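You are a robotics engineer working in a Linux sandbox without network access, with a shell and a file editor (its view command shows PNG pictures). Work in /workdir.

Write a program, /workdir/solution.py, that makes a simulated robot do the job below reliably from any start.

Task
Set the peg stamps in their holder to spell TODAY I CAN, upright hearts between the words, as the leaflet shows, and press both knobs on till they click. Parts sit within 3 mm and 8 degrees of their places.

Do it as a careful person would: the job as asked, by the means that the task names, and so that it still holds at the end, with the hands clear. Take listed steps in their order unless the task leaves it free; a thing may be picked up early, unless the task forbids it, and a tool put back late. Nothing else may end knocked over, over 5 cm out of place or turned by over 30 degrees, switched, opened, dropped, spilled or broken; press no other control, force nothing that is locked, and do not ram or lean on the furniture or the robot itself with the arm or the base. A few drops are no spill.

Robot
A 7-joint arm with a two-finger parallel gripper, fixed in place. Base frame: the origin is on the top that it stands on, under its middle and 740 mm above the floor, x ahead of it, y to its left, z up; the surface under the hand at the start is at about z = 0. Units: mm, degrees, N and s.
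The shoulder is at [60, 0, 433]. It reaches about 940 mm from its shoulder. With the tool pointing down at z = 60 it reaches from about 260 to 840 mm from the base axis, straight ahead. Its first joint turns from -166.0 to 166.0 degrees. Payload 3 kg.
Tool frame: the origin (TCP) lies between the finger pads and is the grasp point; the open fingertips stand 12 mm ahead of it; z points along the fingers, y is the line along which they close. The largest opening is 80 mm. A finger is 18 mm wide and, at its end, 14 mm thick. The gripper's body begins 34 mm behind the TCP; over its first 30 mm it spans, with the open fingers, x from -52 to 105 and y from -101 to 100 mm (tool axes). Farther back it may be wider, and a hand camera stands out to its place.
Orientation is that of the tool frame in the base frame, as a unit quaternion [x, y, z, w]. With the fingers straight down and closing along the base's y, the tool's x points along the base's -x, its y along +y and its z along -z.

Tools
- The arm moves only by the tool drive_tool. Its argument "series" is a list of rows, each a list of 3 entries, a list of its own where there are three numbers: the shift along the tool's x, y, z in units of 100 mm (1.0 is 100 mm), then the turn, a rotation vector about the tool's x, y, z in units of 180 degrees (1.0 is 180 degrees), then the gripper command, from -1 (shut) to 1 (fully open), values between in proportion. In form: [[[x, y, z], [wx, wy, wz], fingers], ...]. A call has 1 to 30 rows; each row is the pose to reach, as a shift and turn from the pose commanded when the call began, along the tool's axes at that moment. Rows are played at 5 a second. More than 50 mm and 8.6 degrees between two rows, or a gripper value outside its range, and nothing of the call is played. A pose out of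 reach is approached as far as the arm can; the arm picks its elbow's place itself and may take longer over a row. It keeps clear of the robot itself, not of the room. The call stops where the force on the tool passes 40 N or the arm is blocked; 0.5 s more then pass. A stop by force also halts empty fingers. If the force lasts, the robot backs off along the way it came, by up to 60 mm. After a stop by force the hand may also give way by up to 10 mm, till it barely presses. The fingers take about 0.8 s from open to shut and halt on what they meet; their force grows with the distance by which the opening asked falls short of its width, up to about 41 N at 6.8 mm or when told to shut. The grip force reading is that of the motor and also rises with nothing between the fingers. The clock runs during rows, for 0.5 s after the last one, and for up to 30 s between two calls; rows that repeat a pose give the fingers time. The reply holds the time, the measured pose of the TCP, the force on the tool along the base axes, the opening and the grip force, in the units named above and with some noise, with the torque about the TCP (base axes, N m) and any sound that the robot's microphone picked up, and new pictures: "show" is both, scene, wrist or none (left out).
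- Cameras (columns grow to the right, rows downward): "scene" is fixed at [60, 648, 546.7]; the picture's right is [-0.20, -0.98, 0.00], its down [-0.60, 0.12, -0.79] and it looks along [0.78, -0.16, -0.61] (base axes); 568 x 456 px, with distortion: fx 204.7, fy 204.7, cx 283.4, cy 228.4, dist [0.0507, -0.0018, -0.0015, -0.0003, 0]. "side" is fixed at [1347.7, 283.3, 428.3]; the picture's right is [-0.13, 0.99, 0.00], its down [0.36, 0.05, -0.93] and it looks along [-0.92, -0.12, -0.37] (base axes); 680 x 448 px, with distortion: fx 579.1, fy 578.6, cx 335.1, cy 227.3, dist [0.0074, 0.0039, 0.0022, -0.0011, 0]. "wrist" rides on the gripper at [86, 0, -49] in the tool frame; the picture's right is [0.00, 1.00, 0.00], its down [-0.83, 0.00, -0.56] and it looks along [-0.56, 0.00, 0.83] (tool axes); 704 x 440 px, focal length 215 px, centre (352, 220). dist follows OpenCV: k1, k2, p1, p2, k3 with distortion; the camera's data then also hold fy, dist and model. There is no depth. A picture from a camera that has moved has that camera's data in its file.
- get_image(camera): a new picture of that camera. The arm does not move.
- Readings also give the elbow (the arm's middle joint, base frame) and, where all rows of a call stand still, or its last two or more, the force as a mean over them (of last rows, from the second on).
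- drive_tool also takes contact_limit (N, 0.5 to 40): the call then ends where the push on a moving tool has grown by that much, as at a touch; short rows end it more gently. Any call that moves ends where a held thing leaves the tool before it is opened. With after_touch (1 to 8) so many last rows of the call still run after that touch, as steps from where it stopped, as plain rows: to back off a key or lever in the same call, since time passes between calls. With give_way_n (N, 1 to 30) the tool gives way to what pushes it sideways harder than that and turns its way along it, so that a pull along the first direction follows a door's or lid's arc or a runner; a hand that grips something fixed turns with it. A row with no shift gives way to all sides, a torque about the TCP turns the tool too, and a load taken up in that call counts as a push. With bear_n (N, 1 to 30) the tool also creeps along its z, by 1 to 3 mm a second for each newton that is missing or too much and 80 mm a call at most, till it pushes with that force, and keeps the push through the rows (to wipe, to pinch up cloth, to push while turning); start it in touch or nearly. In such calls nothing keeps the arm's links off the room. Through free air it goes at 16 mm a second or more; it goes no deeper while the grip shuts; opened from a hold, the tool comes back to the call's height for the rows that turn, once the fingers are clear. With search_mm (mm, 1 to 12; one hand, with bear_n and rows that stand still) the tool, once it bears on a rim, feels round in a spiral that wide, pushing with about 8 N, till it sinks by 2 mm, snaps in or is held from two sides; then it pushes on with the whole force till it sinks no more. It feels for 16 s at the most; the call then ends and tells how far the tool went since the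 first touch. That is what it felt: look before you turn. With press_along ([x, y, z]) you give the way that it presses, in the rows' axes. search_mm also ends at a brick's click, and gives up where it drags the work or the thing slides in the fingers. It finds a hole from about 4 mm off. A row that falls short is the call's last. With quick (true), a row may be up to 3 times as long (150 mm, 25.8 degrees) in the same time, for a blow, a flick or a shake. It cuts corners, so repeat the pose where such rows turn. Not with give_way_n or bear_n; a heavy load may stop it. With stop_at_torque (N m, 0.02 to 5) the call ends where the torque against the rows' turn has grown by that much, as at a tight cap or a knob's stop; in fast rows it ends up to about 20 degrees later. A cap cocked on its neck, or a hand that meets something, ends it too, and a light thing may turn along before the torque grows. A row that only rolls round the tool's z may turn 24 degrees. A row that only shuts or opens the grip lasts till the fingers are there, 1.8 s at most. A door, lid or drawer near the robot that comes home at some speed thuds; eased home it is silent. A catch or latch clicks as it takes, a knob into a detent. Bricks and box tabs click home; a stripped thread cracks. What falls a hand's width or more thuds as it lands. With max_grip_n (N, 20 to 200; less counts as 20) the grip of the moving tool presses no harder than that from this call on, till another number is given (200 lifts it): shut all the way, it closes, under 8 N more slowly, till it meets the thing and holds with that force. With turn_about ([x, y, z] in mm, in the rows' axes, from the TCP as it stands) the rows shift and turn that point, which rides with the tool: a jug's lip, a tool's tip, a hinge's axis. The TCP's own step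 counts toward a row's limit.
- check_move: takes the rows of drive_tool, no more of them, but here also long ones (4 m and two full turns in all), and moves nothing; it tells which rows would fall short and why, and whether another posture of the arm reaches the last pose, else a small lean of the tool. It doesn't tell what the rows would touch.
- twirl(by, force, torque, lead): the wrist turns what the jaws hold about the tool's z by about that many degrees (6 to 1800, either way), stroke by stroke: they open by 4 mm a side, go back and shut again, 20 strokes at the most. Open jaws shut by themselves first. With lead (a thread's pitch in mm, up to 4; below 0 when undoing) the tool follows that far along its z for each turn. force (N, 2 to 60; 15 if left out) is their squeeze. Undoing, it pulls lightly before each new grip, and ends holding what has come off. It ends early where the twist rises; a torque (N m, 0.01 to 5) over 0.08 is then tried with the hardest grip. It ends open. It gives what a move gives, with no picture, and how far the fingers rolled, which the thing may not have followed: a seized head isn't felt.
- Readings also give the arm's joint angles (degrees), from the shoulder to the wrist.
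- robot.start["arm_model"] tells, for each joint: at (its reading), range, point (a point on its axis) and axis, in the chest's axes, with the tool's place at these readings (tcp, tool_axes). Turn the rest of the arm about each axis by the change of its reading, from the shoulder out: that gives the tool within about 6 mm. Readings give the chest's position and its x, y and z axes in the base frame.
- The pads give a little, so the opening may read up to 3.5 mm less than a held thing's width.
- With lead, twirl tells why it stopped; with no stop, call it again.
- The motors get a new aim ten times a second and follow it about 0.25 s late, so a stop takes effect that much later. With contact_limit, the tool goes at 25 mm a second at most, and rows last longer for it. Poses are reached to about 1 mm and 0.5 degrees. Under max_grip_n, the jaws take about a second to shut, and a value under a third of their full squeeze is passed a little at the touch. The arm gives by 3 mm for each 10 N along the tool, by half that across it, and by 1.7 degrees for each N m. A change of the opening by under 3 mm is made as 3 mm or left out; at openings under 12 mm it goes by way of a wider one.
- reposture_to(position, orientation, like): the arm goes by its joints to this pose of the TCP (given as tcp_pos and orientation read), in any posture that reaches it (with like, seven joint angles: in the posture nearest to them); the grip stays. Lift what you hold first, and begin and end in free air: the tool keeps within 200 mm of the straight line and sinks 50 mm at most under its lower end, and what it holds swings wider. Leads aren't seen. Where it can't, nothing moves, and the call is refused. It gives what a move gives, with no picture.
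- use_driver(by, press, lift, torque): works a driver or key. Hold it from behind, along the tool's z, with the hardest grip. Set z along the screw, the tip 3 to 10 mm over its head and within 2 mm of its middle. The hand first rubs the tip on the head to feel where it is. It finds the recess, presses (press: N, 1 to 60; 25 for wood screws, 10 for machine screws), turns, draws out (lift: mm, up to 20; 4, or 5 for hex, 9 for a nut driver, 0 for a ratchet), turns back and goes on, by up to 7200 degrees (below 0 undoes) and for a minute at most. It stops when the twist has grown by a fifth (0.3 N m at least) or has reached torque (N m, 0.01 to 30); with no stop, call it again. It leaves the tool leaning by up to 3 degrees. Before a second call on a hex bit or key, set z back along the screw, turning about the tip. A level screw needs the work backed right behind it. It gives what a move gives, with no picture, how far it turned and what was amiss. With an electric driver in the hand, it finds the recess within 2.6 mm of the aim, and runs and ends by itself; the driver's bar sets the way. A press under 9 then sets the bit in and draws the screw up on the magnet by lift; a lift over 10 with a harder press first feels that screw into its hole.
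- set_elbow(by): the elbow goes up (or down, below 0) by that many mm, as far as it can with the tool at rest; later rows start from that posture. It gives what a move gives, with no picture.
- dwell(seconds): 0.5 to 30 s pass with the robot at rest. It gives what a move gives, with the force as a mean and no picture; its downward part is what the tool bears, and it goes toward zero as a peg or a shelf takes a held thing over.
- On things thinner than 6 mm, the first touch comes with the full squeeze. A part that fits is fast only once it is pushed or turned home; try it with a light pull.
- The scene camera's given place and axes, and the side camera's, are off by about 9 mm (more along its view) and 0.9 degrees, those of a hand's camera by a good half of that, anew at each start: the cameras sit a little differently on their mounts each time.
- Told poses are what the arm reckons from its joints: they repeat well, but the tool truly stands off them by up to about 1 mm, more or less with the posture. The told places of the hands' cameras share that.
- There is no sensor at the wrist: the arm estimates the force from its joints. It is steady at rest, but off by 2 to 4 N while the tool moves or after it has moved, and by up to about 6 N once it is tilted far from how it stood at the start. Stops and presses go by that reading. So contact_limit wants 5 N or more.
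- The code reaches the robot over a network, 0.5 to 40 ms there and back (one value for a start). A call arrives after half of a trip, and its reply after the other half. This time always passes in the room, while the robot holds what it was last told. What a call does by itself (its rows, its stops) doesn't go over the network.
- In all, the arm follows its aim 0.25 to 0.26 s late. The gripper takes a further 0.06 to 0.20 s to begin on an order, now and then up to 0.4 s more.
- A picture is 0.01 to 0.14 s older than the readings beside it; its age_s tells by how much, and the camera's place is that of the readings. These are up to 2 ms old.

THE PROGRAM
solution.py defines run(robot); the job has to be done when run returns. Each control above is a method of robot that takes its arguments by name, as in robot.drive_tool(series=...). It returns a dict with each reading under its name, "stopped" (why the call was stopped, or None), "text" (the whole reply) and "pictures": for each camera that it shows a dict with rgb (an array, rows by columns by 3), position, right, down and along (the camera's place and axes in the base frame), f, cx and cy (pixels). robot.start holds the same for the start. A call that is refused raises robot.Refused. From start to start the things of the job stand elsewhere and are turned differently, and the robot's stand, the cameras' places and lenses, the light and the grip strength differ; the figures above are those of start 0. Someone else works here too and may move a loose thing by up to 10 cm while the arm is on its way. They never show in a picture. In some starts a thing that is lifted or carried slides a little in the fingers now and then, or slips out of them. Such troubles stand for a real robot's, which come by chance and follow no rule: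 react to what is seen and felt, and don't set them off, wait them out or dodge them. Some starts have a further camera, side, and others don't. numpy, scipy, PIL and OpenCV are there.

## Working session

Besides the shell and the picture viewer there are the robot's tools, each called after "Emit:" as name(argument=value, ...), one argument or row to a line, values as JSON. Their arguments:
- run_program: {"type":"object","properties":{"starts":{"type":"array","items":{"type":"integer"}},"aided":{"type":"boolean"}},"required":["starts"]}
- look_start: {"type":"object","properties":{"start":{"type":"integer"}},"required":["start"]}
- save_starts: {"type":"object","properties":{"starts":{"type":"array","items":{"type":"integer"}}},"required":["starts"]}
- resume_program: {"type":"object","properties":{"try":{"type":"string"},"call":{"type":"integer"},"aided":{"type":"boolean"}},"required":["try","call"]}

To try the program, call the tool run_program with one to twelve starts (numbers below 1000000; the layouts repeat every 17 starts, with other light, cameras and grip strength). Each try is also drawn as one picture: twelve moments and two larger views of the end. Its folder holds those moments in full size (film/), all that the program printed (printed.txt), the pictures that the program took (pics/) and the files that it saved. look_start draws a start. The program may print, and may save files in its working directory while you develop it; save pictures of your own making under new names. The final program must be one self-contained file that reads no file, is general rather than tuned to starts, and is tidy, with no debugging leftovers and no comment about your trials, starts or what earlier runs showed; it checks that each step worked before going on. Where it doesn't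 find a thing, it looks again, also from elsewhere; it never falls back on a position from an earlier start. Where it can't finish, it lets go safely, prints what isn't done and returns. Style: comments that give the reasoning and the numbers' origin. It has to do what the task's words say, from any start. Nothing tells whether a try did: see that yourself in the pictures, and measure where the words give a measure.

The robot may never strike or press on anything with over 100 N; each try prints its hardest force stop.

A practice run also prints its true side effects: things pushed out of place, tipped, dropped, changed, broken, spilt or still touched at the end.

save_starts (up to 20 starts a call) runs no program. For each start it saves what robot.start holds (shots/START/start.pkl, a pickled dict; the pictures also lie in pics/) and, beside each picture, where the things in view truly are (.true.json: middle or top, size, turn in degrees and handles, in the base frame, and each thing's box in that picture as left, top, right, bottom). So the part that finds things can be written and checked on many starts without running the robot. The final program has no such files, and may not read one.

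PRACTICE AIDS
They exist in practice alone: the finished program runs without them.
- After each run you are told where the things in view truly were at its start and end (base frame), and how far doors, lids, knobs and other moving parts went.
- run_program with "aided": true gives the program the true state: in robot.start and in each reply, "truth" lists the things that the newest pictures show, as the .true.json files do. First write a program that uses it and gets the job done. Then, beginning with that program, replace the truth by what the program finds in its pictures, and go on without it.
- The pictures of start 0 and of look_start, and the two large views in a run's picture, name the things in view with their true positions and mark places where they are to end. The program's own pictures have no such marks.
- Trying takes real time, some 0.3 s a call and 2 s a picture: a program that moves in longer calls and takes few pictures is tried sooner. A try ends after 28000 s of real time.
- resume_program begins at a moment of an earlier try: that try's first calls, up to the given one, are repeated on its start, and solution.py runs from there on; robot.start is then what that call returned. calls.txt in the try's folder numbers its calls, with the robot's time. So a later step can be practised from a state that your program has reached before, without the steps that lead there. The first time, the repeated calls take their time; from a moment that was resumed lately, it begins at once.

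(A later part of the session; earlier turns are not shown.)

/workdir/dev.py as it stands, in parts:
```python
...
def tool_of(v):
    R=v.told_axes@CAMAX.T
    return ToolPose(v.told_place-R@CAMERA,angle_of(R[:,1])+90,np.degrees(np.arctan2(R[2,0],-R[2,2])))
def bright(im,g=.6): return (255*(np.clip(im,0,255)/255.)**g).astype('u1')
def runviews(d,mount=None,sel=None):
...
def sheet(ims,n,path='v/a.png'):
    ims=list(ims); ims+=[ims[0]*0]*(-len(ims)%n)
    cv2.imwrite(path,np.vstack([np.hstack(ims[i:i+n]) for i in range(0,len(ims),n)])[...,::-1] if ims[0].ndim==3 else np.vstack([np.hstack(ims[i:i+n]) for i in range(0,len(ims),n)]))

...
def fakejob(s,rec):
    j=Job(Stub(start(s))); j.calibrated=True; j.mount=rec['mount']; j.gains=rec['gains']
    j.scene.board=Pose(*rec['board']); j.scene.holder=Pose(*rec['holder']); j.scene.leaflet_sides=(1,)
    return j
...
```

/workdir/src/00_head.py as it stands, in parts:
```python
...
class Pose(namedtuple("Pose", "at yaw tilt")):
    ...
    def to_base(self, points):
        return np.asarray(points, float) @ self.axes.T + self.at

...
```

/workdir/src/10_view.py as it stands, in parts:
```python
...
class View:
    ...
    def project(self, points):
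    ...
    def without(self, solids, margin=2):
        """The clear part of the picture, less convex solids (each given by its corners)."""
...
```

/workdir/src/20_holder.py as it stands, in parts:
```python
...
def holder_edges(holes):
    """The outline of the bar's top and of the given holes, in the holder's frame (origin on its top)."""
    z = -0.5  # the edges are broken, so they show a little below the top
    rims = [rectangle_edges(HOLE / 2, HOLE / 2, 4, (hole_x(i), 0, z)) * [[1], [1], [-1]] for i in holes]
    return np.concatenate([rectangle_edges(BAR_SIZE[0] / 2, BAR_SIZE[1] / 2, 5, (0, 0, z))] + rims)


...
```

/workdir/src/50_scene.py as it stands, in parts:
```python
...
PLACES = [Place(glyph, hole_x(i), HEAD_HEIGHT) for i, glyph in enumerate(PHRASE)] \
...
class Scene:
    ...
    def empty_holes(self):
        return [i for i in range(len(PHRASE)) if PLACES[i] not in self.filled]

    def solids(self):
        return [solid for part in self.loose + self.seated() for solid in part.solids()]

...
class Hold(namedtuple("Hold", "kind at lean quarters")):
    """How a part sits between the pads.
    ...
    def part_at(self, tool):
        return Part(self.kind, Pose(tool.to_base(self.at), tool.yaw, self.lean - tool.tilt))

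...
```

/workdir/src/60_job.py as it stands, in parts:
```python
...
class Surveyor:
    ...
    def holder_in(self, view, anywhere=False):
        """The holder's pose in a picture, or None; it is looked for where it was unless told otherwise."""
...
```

View /workdir/v/a.png

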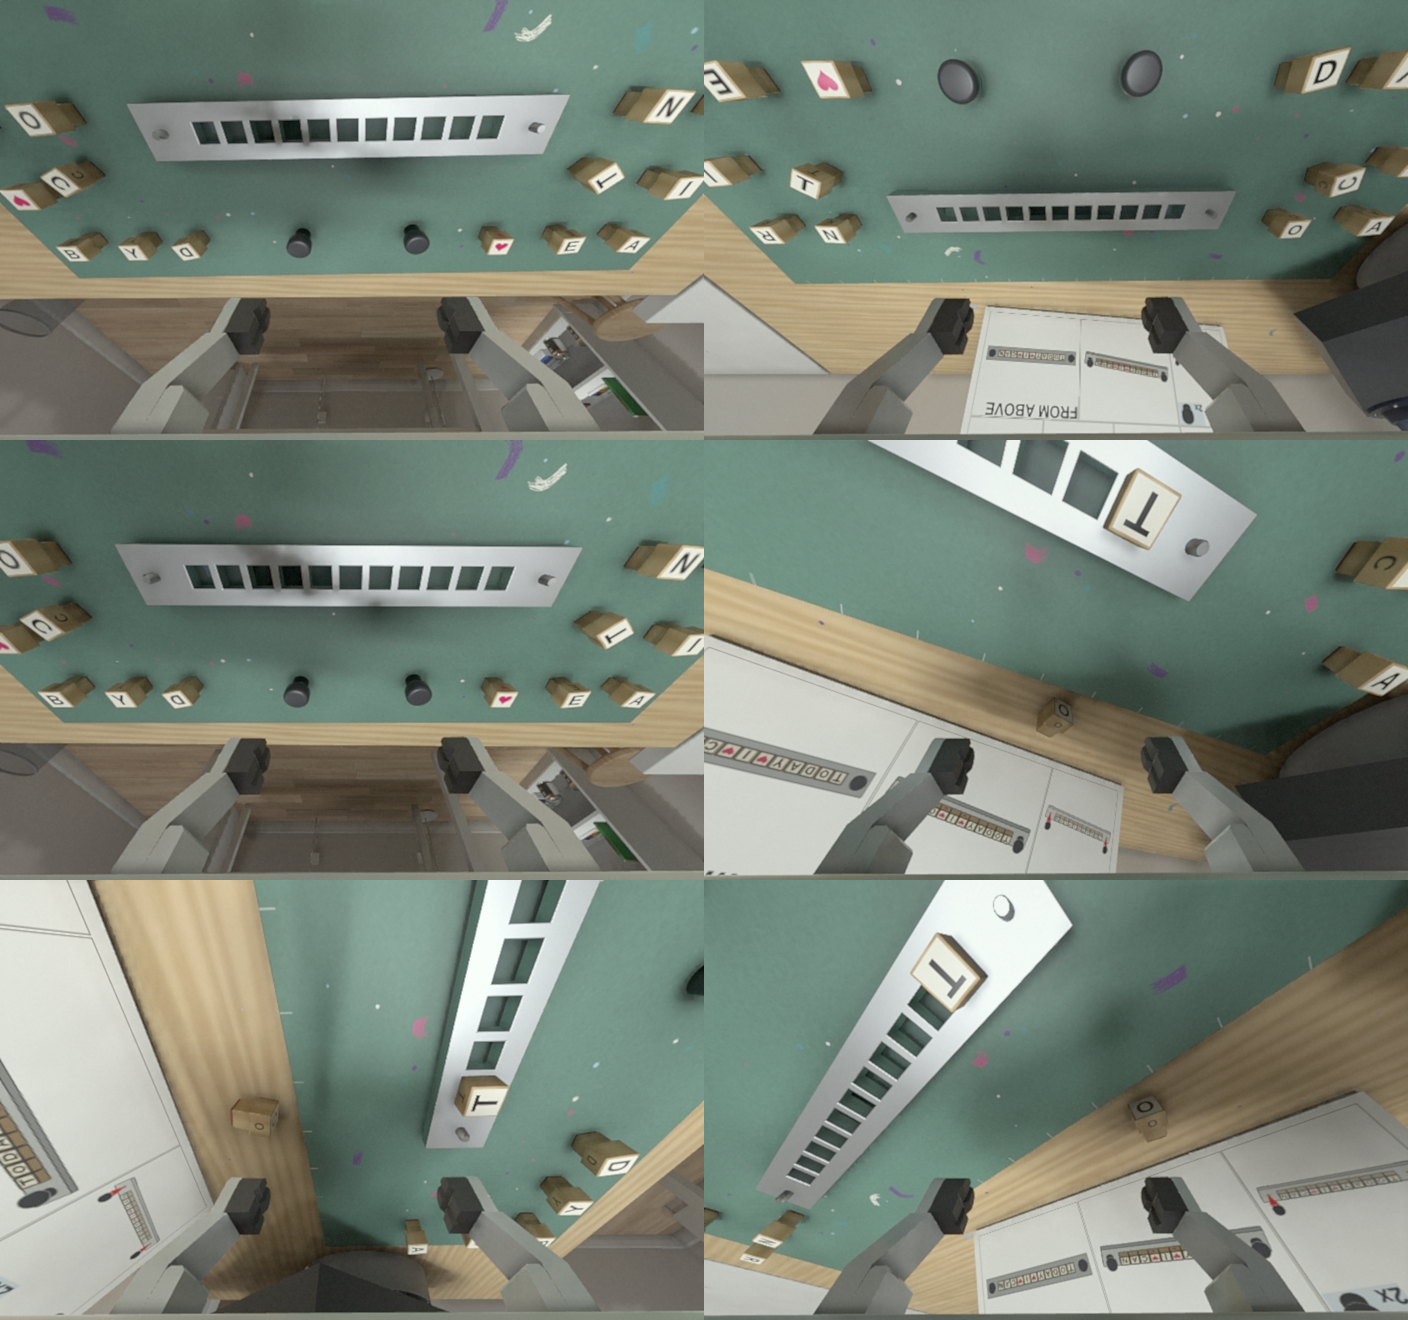

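```bash
cd /workdir && for d in runs/01[012]_*; do echo "== $d"; grep -B3 'LOST the part has slipped' $d/log.txt | grep '  mv' | cut -c1-200; grep -A40 'LOST the part has slipped' $d/log.txt | grep -m3 '^around' | cut -c1-250; done
```

```text
== runs/010_start2
== runs/010_start5
== runs/011_start13
== runs/011_start16
== runs/011_start3
== runs/011_start9
== runs/012_start0
== runs/012_start1
  mv t366 [590.8 223.9  80. ] 188.9 0.0 err [-0.3  0.5 -0.9] F [0.1, 0.2, -0.1] gap 0.0 20.4 q [20, 42, 3, 117, -5, 22, 17]  stopped in row 3: the held thing left the tool; the commanded pose is  
around [('knob', [497.0, 238.0, 22.0], -11, 0), ('knob', [588.0, 245.0, 19.0], 93, 71)] 16
== runs/012_start10
== runs/012_start3
  mv t208 [282.3 307.2  80. ] -20.1 0.0 err [ 0.5 -0.4  0.2] F [0.3, -0.4, -1.0] gap 0.0 26.1 q [47, 28, -1, 152, -34, -1, -79]  stopped in row 3: the held thing left the tool; the commanded pose is  
around [] 15
== runs/012_start4
== runs/012_start6
  mv t170 [ 646.7 -275.5   80. ] 64.3 0.0 err [-0.5 -0.5 -0.3] F [-0.1, -2.2, -1.7] gap 22.4 30.1 q [-20, 50, -5, 100, 7, 31, 86]   
  mv t172 [ 619.7 -284.1   79.9] 134.8 0.0 err [-0.1  0.5 -0. ] F [-0.9, 0.1, 0.3] gap 22.4 29.8 q [-35, 48, 8, 105, -12, 28, 26]   
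  mv t174 [ 592.8 -292.8   79.8] 205.4 0.1 err [5.9 1.6 0.1] F [1.5, 0.5, -1.0] gap 0.0 21.6 q [-47, 48, 18, 108, -28, 29, -21]  stopped in row 8: the held thing left the tool; the commanded pose is  
  mv t238 [ 763.1 -339.5   80. ] -45.1 10.0 err [-0.3  0.4  1.1] F [-1.4, 2.0, -2.2] gap 0.0 21.5 q [-25, 68, -1, 66, -4, 37, -157]  stopped in row 3: the held thing left the tool; the commanded pose 
  mv t340 [ 766.1 -413.8   80. ] -56.9 20.0 err [-0.2 -0.  -0.1] F [1.3, 1.1, 0.4] gap 22.4 30.2 q [-32, 75, 3, 55, -21, 33, -138]   
  mv t341 [ 636.2 -330.8   81.1] -128.9 20.0 err [ 92.7 -58.3  -0.8] F [-0.4, -0.1, -1.7] gap 0.0 23.5 q [-25, 66, -5, 71, -20, 32, -112]  stopped in row 3: the held thing left the tool; the commanded
around [('knob', [633.0, -200.0, 22.0], 2, 0), ('D', [604.0, -290.0, 22.0], 356, 0)] 16
around [('C', [714.0, -390.0, 22.0], 405, 0), ('*', [767.0, -415.0, 22.0], 304, 0), ('B', [813.0, -390.0, 22.0], 136, 0), ('Y', [764.0, -340.0, 22.0], 135, 0)] 16
around [('B', [813.0, -390.0, 22.0], 135, 0), ('C', [714.0, -390.0, 22.0], 405, 0), ('*', [759.0, -410.0, 22.0], 298, 0)] 16
== runs/012_start7
== runs/012_start8
  mv t386 [695.5 130.   80. ] 85.9 0.0 err [-0.2 -0.5 -0.4] F [2.4, -2.1, -0.6] gap 0.0 16.6 q [17, 50, -6, 100, 8, 31, 100]  stopped in row 3: the held thing left the tool; the commanded pose is  
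  mv t1979 [695.4 129.9  80. ] 86.3 0.0 err [-0.6 -0.4  0.1] F [2.0, -1.0, -0.1] gap 0.0 16.7 q [22, 50, -10, 100, 15, 31, 96]  stopped in row 3: the held thing left the tool; the commanded pose is  
around [('O', [695.0, 130.0, 22.0], 176, 0)] 16
around [('O', [695.0, 130.0, 22.0], 176, 0)] 16
```

```bash
cd /workdir && for d in runs/01[012]_*; do echo "== $d"; grep -B12 '^searched' $d/log.txt | grep -v '  mv\|  pic\|straight\|^--\|^pick' | cut -c1-160; done | head -220
```

```text
== runs/010_start2
  true held letter a stamp [ 2.06 -0.26  0.5 ] yaw 0 tilt 0 exp 0
held [ 1.27 -0.3  -1.04] 0.4 0.94
  true held letter a stamp [ 2.25 -0.03  0.8 ] yaw 0 tilt 0 exp 0
held [ 0.14 -0.35  0.03] -0.8 0.99
holder Pose(at=array([538.69, 129.11,  22.01]), yaw=178.19606814119035, tilt=0.0) 0.94
seat Place(name='A', x=-50.0, z=16.0) short 13.8 [ 0.15  0.52 13.83]
searched -1.1 [ 1.75 -0.48 -1.07]
  true held holder knob [0.34 0.39 0.5 ] yaw -8 tilt 0 exp 0
held [ 1.25 -0.23 -0.87] 0.7 0.85
  true held holder knob [ 0.73  0.13 -0.2 ] yaw -8 tilt 0 exp 0
held [ 0.93 -0.04 -0.44] 0.1 1.0
holder Pose(at=array([538.62, 128.67,  22.01]), yaw=178.1897186420024, tilt=0.0) 1.0
seat Place(name='knob', x=-162.0, z=31.0) short 10.3 [ 1.25  1.45 10.29]
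searched 1.4 [ 0.05 -0.65  1.39]
== runs/010_start5
  true held letter a stamp [-0.97 -0.36  0.5 ] yaw 1 tilt 1 exp 0
held [-1.81  0.07  0.5 ] 0.3 0.93
  true held letter a stamp [-0.73  0.61  0.3 ] yaw 0 tilt 1 exp 0
held [-2.08 -0.15  0.59] -0.2 0.99
holder Pose(at=array([508.39, 202.11,  21.99]), yaw=180.59728815049107, tilt=0.0) 0.96
seat Place(name='A', x=100.0, z=16.0) short 16.0 [ 0.62  0.04 16.01]
searched 0.0 [-1.18  0.24  0.01]
  true held holder knob [-0.3   0.72  0.5 ] yaw -29 tilt 0 exp 0
held [ 0.63 -0.26 -0.89] -0.9 0.71
  true held holder knob [-0.04  0.9   0.  ] yaw -29 tilt 0 exp 0
held [ 0.61 -0.34 -0.4 ] -1.0 1.0
holder Pose(at=array([507.38, 202.54,  21.99]), yaw=180.56001996058492, tilt=0.0) 1.0
seat Place(name='knob', x=-162.0, z=31.0) short 8.7 [-0.04 -0.53  8.71]
searched 1.3 [-0.24 -1.13  1.31]
== runs/011_start13
  true held letter d stamp [0.69 0.2  0.7 ] yaw 0 tilt 0 exp 0
held [-0.78  0.29  0.7 ] -1.1 0.9
holder Pose(at=array([ 509.51, -182.49,   22.  ]), yaw=359.36694096508603, tilt=0.0) 0.93
seat Place(name='D', x=-75.0, z=16.0) short 15.7 [ 0.6  -0.13 15.7 ]
searched -0.5 [ 3.4  -0.13 -0.5 ]
== runs/011_start16
  true held heart stamp [-0.16 -0.41  0.5 ] yaw 1 tilt 1 exp 0
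held [-0.3  -0.05  0.23] 0.9 1.0
  true held heart stamp [-0.01 -0.35  0.2 ] yaw 0 tilt 0 exp 0
held [-0.56  0.14  0.34] -0.1 0.93
holder Pose(at=array([ 449.25, -310.99,   22.01]), yaw=137.39980844385516, tilt=0.0) 0.97
seat Place(name='*', x=0.0, z=16.0) short 13.5 [ 0.64  0.19 13.49]
searched 0.2 [-2.56  0.49  0.19]
  true held holder knob [0.16 0.39 0.5 ] yaw -26 tilt 0 exp 0
held [ 0.65 -0.14 -0.36] -0.0 1.0
  true held holder knob [0.4  0.35 0.  ] yaw -27 tilt 0 exp 0
held [ 0.7   0.3  -0.53] 0.3 1.0
holder Pose(at=array([ 447.06, -311.83,   22.01]), yaw=137.5737271983534, tilt=0.0) 0.94
seat Place(name='knob', x=-162.0, z=31.0) short 10.1 [ 1.46  0.65 10.09]
searched 1.4 [-0.64  0.15  1.39]
== runs/011_start3
== runs/011_start9
  true held heart stamp [-0.06  0.22  0.5 ] yaw 1 tilt 0 exp 0
held [-1.15  0.22  0.36] 0.7 0.94
  true held heart stamp [ 0.87  0.91 -0.2 ] yaw 0 tilt 0 exp 0
held [-0.9   0.45  0.54] -1.2 0.92
holder Pose(at=array([ 496.46, -229.8 ,   21.19]), yaw=358.50820684788346, tilt=0.0) 0.86
seat Place(name='*', x=50.0, z=16.0) short 14.5 [-0.74  0.09 14.51]
searched 1.0 [-3.34 -0.21  1.01]
held [-1.42  0.61  0.24] 0.7 0.96
  true held letter c stamp [ 0.17 -0.01 -0.2 ] yaw 0 tilt 0 exp 0
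held [-1.64  0.34  0.83] -1.1 0.96
holder Pose(at=array([ 494.78, -229.66,   21.2 ]), yaw=358.4519997305414, tilt=0.0) 0.99
seat Place(name='C', x=75.0, z=16.0) short 14.2 [-0.9   0.37 14.2 ]
searched 0.9 [-1.4   0.27  0.9 ]
  true held holder knob [-0.05  0.8   0.5 ] yaw 18 tilt 0 exp 0
held [-0.29  0.17 -0.52] -1.7 0.98
  true held holder knob [0.41 0.27 0.3 ] yaw 18 tilt 0 exp 0
held [-0.12  0.16 -0.67] -1.0 1.0
holder Pose(at=array([ 494.13, -230.19,   21.21]), yaw=358.50810702654235, tilt=0.0) 0.96
seat Place(name='knob', x=-162.0, z=31.0) short 10.7 [-0.69  1.54 10.69]
searched 0.3 [-0.69  0.04  0.29]
== runs/012_start0
  true held letter o stamp [0.19 0.73 0.5 ] yaw 0 tilt 0 exp 0
held [-0.49 -0.23  0.33] 1.1 0.97
  true held letter o stamp [ 1.1  -0.43 -0.4 ] yaw 0 tilt 0 exp 0
held [ 0.11 -0.03  0.71] -0.9 0.96
holder Pose(at=array([526.52, 104.39,  22.  ]), yaw=182.10096936974801, tilt=0.0) 0.9
seat Place(name='O', x=-100.0, z=16.0) short 15.0 [-0.54 -0.45 15.  ]
searched 0.2 [ 0.16 -2.05  0.2 ]
  true held letter a stamp [-1.07  0.33  0.5 ] yaw 1 tilt 0 exp 0
held [-1.37 -0.03 -0.04] 2.5 0.91
  true held letter a stamp [-1.21 -0.24 -0.1 ] yaw 0 tilt 0 exp 0
held [-1.66  0.02  0.61] -0.6 0.91
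holder Pose(at=array([526.44, 103.1 ,  22.01]), yaw=181.80488301617328, tilt=0.0) 0.88
seat Place(name='A', x=-50.0, z=16.0) short 12.1 [-0.93  0.25 12.15]
searched 0.0 [-1.53 -0.05  0.05]
  true held holder knob [-0.39 -0.22  0.5 ] yaw -9 tilt 0 exp 0
held [ 0.24 -0.12 -0.57] -1.8 0.81
  true held holder knob [ 0.21  0.41 -2.  ] yaw -9 tilt 3 exp 0
held [-0.89 -0.01  1.05] -4.3 0.84
holder Pose(at=array([526.36, 104.31,  22.01]), yaw=181.70561536070025, tilt=0.0) 0.92
seat Place(name='knob', x=162.0, z=31.0) short 10.1 [ 0.87 -0.24 10.07]
searched 1.8 [-0.93  0.66  1.77]
== runs/012_start1
  true held holder knob [-0.64 -0.14  0.5 ] yaw 44 tilt 0 exp 0
held [-0.23 -0.63 -0.25] -1.4 0.87
  true held holder knob [-0.89  0.98 -1.9 ] yaw 43 tilt 4 exp 0
held [ 2.25 -1.06  2.18] 4.2 0.86
holder Pose(at=array([554.47, 111.43,  22.03]), yaw=178.63742535225376, tilt=0.0) 0.96
seat Place(name='knob', x=-162.0, z=31.0) short 6.3 [0.65 0.67 6.27]
searched 2.1 [-2.75 -0.83  2.07]
held [ 0.14  0.09 -0.67] -2.2 0.98
  true held holder knob [-0.85  0.29  0.3 ] yaw -6 tilt 0 exp 0
held [-0.36 -0.2   0.04] -1.8 0.97
holder Pose(at=array([552.87, 111.95,  22.02]), yaw=178.3751487795848, tilt=0.0) 0.94
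seat Place(name='knob', x=162.0, z=31.0) short 8.5 [ 0.55 -0.33  8.48]
searched 0.3 [ 0.85 -0.63  0.28]
== runs/012_start10
  true held letter i stamp [ 0.73  0.29 -0.5 ] yaw 0 tilt 1 exp 0
held [-1.06 -0.15  1.05] -0.1 0.79
holder Pose(at=array([437.17, 325.12,  21.99]), yaw=42.677801048295116, tilt=0.0) 0.98
seat Place(name='I', x=25.0, z=16.0) short 13.8 [ 0.16  0.46 13.81]
searched -0.1 [-5.64 -3.24 -0.09]
== runs/012_start3
== runs/012_start4
  true held letter a stamp [-1.43 -0.32  0.5 ] yaw -1 tilt 0 exp 0
held [-1.62  0.1   0.53] 2.5 0.95
  true held letter a stamp [-1.52  0.   -0.2 ] yaw 0 tilt 0 exp 0
held [-1.74  0.01  1.46] -1.6 0.97
holder Pose(at=array([ 501.51, -241.14,   22.  ]), yaw=131.89086658260567, tilt=0.0) 0.92
seat Place(name='A', x=-50.0, z=16.0) short 13.5 [-0.71  0.26 13.51]
searched 0.3 [-1.71  1.06  0.31]
held [-0.69 -0.25  0.46] -0.4 0.99
  true held letter c stamp [-1.45  0.01 -0.29] yaw 0 tilt 0 exp 0
held [-1.51  0.08  1.02] -1.0 0.99
holder Pose(at=array([ 502.06, -241.58,   22.01]), yaw=131.80989515844436, tilt=0.0) 1.0
seat Place(name='C', x=75.0, z=16.0) short 13.3 [ 0.03  0.51 13.29]
searched 0.5 [-1.47 -0.09  0.49]
== runs/012_start6
  true held holder knob [-0.2   0.88  0.5 ] yaw 4 tilt 0 exp 0
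held [ 1.25 -0.42 -0.76] 0.9 0.92
  true held holder knob [-0.    0.42 -0.6 ] yaw 4 tilt 0 exp 0
held [ 0.97 -0.39 -0.45] 0.0 1.0
holder Pose(at=array([ 497.85, -253.37,   21.82]), yaw=135.16287985299115, tilt=0.0) 0.83
seat Place(name='knob', x=-162.0, z=31.0) short 10.6 [-0.94 -1.09 10.58]
searched 0.4 [0.36 0.61 0.38]
== runs/012_start7
== runs/012_start8
```

```bash
cd /workdir && grep -B14 -A8 "name='D'.*short 15" runs/011_start13/log.txt | cut -c1-200; grep -B14 -A8 "name='\*'.*short 14" runs/011_start9/log.txt | cut -c1-200;  grep -B8 -A8 "name='I'.*short 13" runs/012_start10/log.txt | cut -c1-200
```

```text
  mv t127 [ 340.4 -305.7   34.5] 269.2 0.0 err [ 0.  -0.  -0.5] F [0.1, -0.1, 0.8] gap 22.3 25.7 q [-48, 39, 0, 144, -2, -2, -135]   
  pic 20
  true held letter d stamp [ 0.32 -0.4   0.5 ] yaw 0 tilt 0 exp 0
held [-0.8   0.25  0.18] -0.6 1.0
  mv t128 [ 340.4 -305.7   80. ] 269.2 0.0 err [-0.2  0.4  0.1] F [0.3, 0.3, -1.0] gap 22.3 26.2 q [-48, 30, 0, 148, -2, 3, -135]   
  mv t131 [ 421.4 -202.5   80. ] 194.4 0.0 err [0.9 0.6 0.6] F [-0.2, 0.5, 0.7] gap 22.3 25.8 q [-16, 30, -6, 146, 36, 5, -72]   
  mv t132 [ 437.6 -181.9   80. ] 179.4 0.0 err [0.3 0.3 0.1] F [0.8, -0.2, 0.7] gap 22.3 26.2 q [-9, 31, -8, 144, 41, 6, -57]   
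  straighten [ -9.  31.  -8. 144.  41.   6. -57.] [-26.  30.   0. 147.  -0.   3. -25.] [ 0.1  0.1 -0.2]
  pic 21
  true held letter d stamp [0.69 0.2  0.7 ] yaw 0 tilt 0 exp 0
held [-0.78  0.29  0.7 ] -1.1 0.9
holder Pose(at=array([ 509.51, -182.49,   22.  ]), yaw=359.36694096508603, tilt=0.0) 0.93
  mv t137 [ 434.5 -181.7   58. ] 179.4 0.0 err [-0.3  0.1  0.1] F [1.0, -0.3, 0.7] gap 22.3 25.8 q [-26, 34, 0, 146, 0, 0, -25]   
  mv t138 [ 434.5 -181.7   31. ] 179.4 0.0 err [ 0.6 -0.1 19.7] F [0.4, 0.2, 0.7] gap 22.3 25.8 q [-26, 35, 0, 145, 0, 0, -25] {'contact_limit': 6} stopped in row 7: the force on the tool changed by a
seat Place(name='D', x=-75.0, z=16.0) short 15.7 [ 0.6  -0.13 15.7 ]
  mv t144 [ 435.1 -181.8   50.7] 179.5 0.1 err [  2.8   0.  -16.2] F [-0.3, 1.2, 0.4] gap 22.3 25.6 q [-26, 39, 0, 143, 0, -2, -25] {'bear_n': 10, 'search_mm': 4, 'press_along': [-0.001999966000641986
searched -0.5 [ 3.4  -0.13 -0.5 ]
  mv t145 [ 437.9 -181.8   34.5] 179.5 -0.2 err [0. 0. 0.] F [-0.3, 1.1, -0.1] gap 31.3 0.0 q [-26, 39, 0, 143, 0, -2, -25]   
  mv t146 [ 437.9 -181.8   80. ] 179.5 -0.2 err [ 0.  -0.5  0.1] F [-0.3, 0.4, -0.8] gap 31.3 0.1 q [-26, 30, 0, 147, 0, 3, -25]   
  pic 22
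holder Pose(at=array([ 512.08, -182.36,   22.  ]), yaw=359.4010869582522, tilt=0.0) 0.9
seated ('D', array([ 0.83, -0.1 ,  0.  ]), np.float64(0.3366079537132123))
pick A Pose(at=array([ 173.51, -168.79,   37.  ]), yaw=387.22897389308963, tilt=0.0) Grasp(turn=270, tilt=-20) False
  mv t228 [ 166.1 -262.8   58.5] 126.0 0.0 err [-0.2  0.1 -0.8] F [-1.3, -0.6, 0.8] gap 35.3 0.1 q [-70, 33, 3, 166, 4, -19, -18]   
  mv t230 [ 166.1 -262.8   34.5] 126.0 0.0 err [-0.2  0.2 -0.8] F [-1.0, 2.1, 0.9] gap 35.3 0.1 q [-70, 39, 2, 163, 4, -22, -18] {'contact_limit': 8}  
  mv t231 [ 166.1 -262.8   34.5] 126.0 0.0 err [-0.2  0.3 -0.9] F [-0.9, 2.1, 0.9] gap 22.3 40.1 q [-70, 39, 2, 163, 4, -22, -18]   
  pic 43
  true held heart stamp [-0.06  0.22  0.5 ] yaw 1 tilt 0 exp 0
held [-1.15  0.22  0.36] 0.7 0.94
  mv t232 [ 166.1 -262.8   80. ] 126.0 0.0 err [-0.5  0.8 -1. ] F [-1.6, -1.2, -0.3] gap 22.3 39.4 q [-70, 27, 2, 168, 4, -15, -17]   
  mv t235 [ 545.4 -231.4   78.8] 178.5 -0.1 err [0.1 0.3 0.5] F [-0.2, 1.2, 0.7] gap 22.3 40.2 q [-26, 38, 0, 125, 1, 17, -24]   
  pic 44
  true held heart stamp [ 0.87  0.91 -0.2 ] yaw 0 tilt 0 exp 0
held [-0.9   0.45  0.54] -1.2 0.92
holder Pose(at=array([ 496.46, -229.8 ,   21.19]), yaw=358.50820684788346, tilt=0.0) 0.86
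  mv t236 [ 546.  -231.1   56.8] 178.5 -0.1 err [-0.9  0.7 -0.5] F [1.7, 0.0, -0.6] gap 22.3 39.6 q [-25, 42, 0, 124, 1, 15, -24]   
  mv t238 [ 546.  -231.1   29.8] 178.5 -0.1 err [-0.7  0.1 18.5] F [-0.6, 0.6, 0.8] gap 22.3 40.1 q [-26, 43, 0, 123, 1, 14, -24] {'contact_limit': 6} stopped in row 6: the force on the tool changed b
seat Place(name='*', x=50.0, z=16.0) short 14.5 [-0.74  0.09 14.51]
  mv t245 [ 545.3 -231.    48.3] 178.5 0.0 err [ -2.6  -0.3 -13.5] F [0.1, -0.7, 2.2] gap 22.3 40.2 q [-26, 45, 0, 123, 0, 11, -25] {'bear_n': 10, 'search_mm': 4, 'press_along': [-5.199142134519721e-0
searched 1.0 [-3.34 -0.21  1.01]
  mv t246 [ 542.7 -231.3   34.8] 178.6 -0.9 err [-0.1  0.1  0. ] F [-0.5, 0.2, 1.8] gap 31.3 0.2 q [-26, 45, 0, 123, 0, 12, -25]   
  mv t247 [ 542.7 -231.3   80. ] 178.6 -0.9 err [-0.1  0.2 -0.1] F [0.3, 0.2, -0.4] gap 31.3 0.1 q [-26, 38, 0, 126, 0, 15, -25]   
  pic 45
holder Pose(at=array([ 494.54, -229.55,   21.2 ]), yaw=358.49940368632036, tilt=0.0) 0.91
seated ('*', array([-0.18, -0.1 ,  0.  ]), np.float64(-0.08426635475376543))
pick C Pose(at=array([ 243.91, -278.83,   37.  ]), yaw=358.03392996531056, tilt=0.0) Grasp(turn=90, tilt=0) True
  straighten [  19.   49.   20.  102.  -10.   50. -149.] [  33.   47.    6.  102.    6.   50. -158.] [-0.6  0.7  0. ]
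  mv t280 [456.4 343.6  83.5] 402.7 -20.0 err [-0.2  0.1  0. ] F [-0.7, -3.0, 0.8] gap 22.5 29.9 q [33, 42, 8, 113, -8, 47, -176]   
  pic 43
  true held letter i stamp [ 0.73  0.29 -0.5 ] yaw 0 tilt 1 exp 0
held [-1.06 -0.15  1.05] -0.1 0.79
holder Pose(at=array([437.17, 325.12,  21.99]), yaw=42.677801048295116, tilt=0.0) 0.98
  mv t281 [457.  343.4  61.5] 402.7 -20.0 err [ 0.1 -0.2 -0.3] F [-1.0, -3.2, -0.8] gap 22.5 29.5 q [35, 44, 6, 111, -7, 45, -177]   
  mv t283 [457.  343.4  34.5] 402.7 -20.0 err [ 0.2  0.5 17.8] F [-1.6, -2.5, 0.1] gap 22.5 29.9 q [35, 46, 6, 110, -8, 44, -177] {'contact_limit': 6} stopped in row 7: the force on the tool changed b
seat Place(name='I', x=25.0, z=16.0) short 13.8 [ 0.16  0.46 13.81]
  mv t302 [457.2 343.9  52.3] 42.8 -20.1 err [ -5.8  -3.7 -13.9] F [7.5, -4.8, 6.1] gap 22.5 29.6 q [33, 47, 8, 111, -9, 42, -175] {'bear_n': 10, 'search_mm': 4, 'press_along': [0.34302246021825245, -
searched -0.1 [-5.64 -3.24 -0.09]
  mv t304 [451.4 340.2  38.4] 41.4 -19.7 err [ 0.2 -0.1  0. ] F [-0.9, -3.7, 0.0] gap 31.5 0.0 q [33, 47, 8, 111, -9, 42, -174]   
  mv t305 [451.4 340.2  80. ] 41.4 -19.7 err [-4.7 -0.6 -4.1] F [-0.3, -3.4, -0.9] gap 31.5 0.0 q [31, 42, 9, 114, -9, 45, -174]  the arm fell short 
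  mv t306 [451.4 340.2  80. ] 41.4 -19.7 err [ 0.  -0.3 -0.2] F [-1.5, -3.0, -1.4] gap 31.5 0.0 q [31, 42, 9, 114, -9, 46, -175]   
  pic 44
holder Pose(at=array([435.78, 325.25,  21.99]), yaw=42.96030641169064, tilt=0.0) 0.82
seated None
```

```bash
cd /workdir && cat > t21.py <<'E'
from dev import *
def show(d,i,holes,filled):
    v=runviews(d,sel=[i])[i]; r=v.rec; j=fakejob(int(d.split('start')[1]),r)
    j.scene.filled={PLACES[k] for k in filled}
    hold=Hold(*r['hold']); v.clear=v.without(hold.part_at(tool_of(v)).solids(),6)
    t=[t for t in v.truth if t['name']=='stamp holder'][0]
    p=j.holder_in(v); print(d,i,'prior',j.scene.holder.at,'fit',p.at,'true',t['centre'])
    S=2
    im=cv2.resize(bright(v.rgb,.8),None,fx=S,fy=S,interpolation=cv2.INTER_CUBIC)
    m=holder_edges(j.scene.empty_holes())[:,0]
    for P,c in ((j.scene.holder,(0,255,0)),(p,(255,0,0))):
        for a in (v.project(P.to_base(m))+.5)*S: cv2.circle(im,tuple(int(k) for k in a),1,c,-1)
    return im
sheet([show('011_start13',21,None,[0,1]),show('011_start9',44,None,range(7))],1)
E
python3 t21.py
```

```text
Traceback (most recent call last):
  File "/workdir/t21.py", line 14, in <module>
    sheet([show('011_start13',21,None,[0,1]),show('011_start9',44,None,range(7))],1)
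           ~~~~^^^^^^^^^^^^^^^^^^^^^^^^^^^^^
  File "/workdir/t21.py", line 6, in show
    t=[t for t in v.truth if t['name']=='stamp holder'][0]
                  ^^^^^^^
AttributeError: 'View' object has no attribute 'truth'
```

View /workdir/v/a.png

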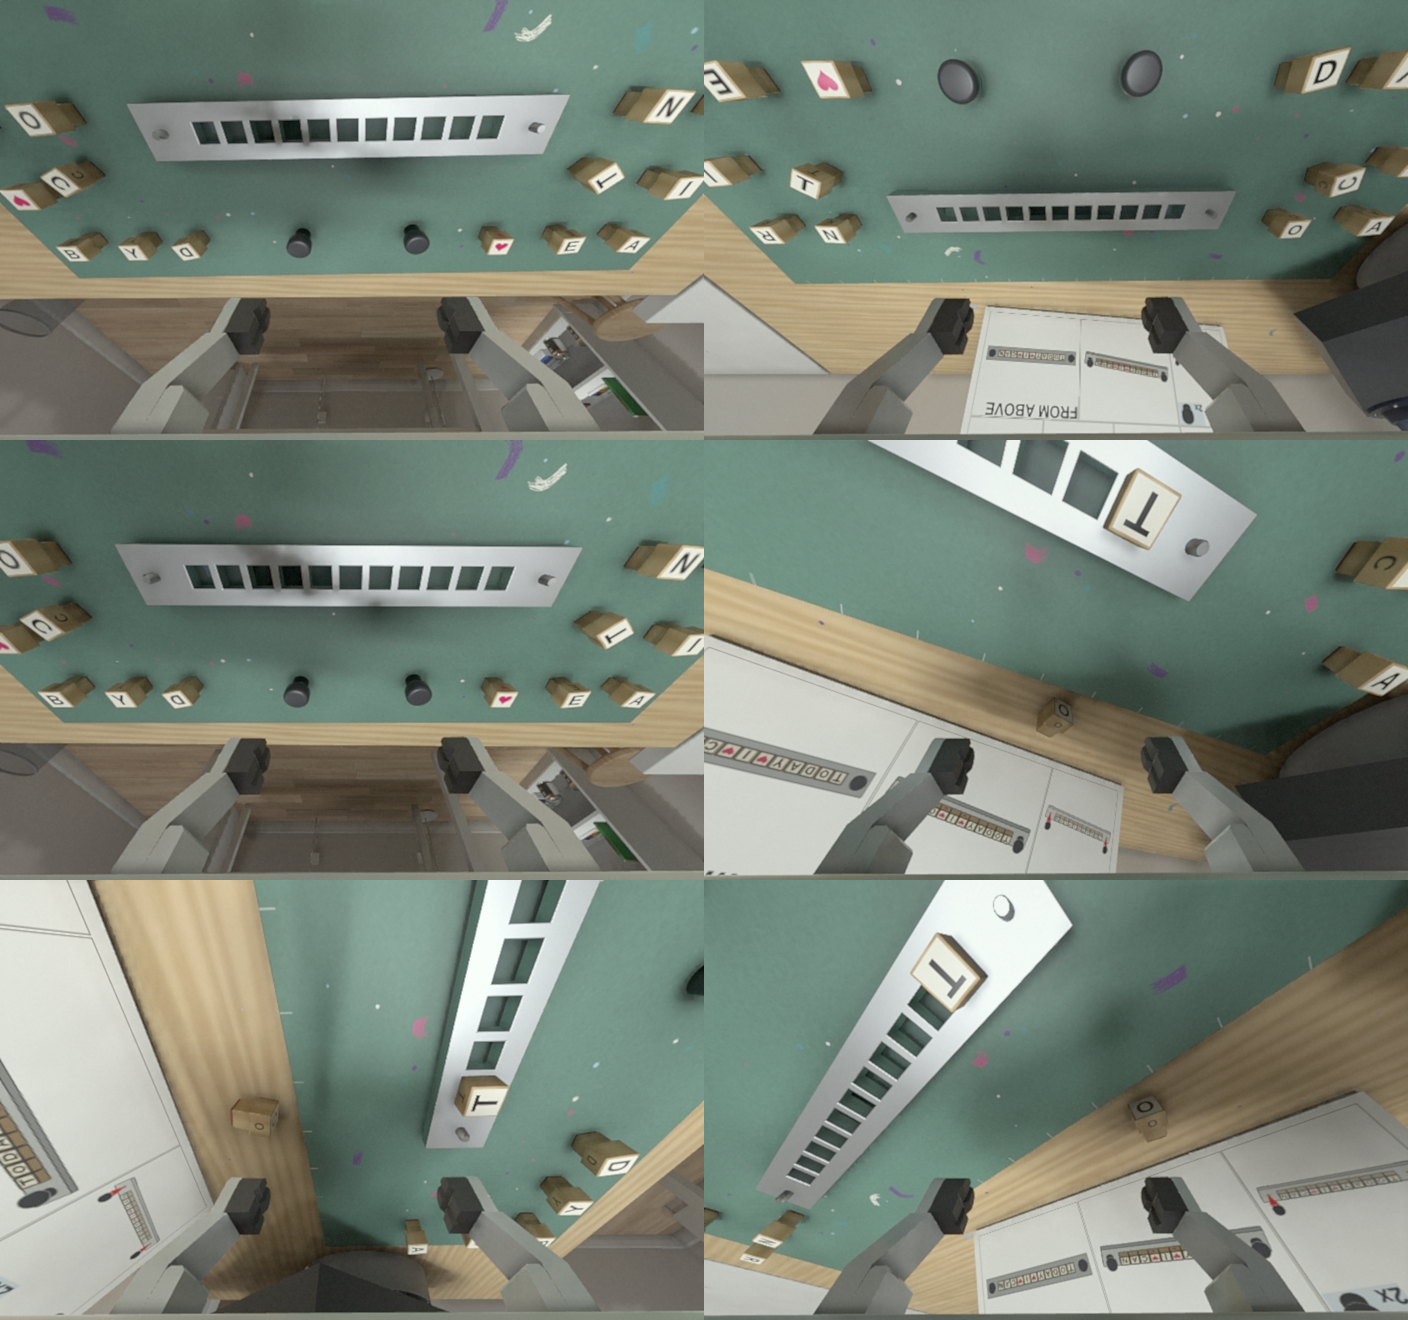

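```bash
cd /workdir && sed -i "s/in v.truth/in r['truth']/" t21.py && python3 t21.py
```

```text
011_start13 21 prior [ 512.58 -182.64   22.  ] fit [ 509.47 -182.51   22.  ] true [512.0, -183.0, 19.0]
011_start9 44 prior [ 495.8  -230.04   21.19] fit [ 496.48 -229.5    21.19] true [494.0, -231.0, 19.0]
```

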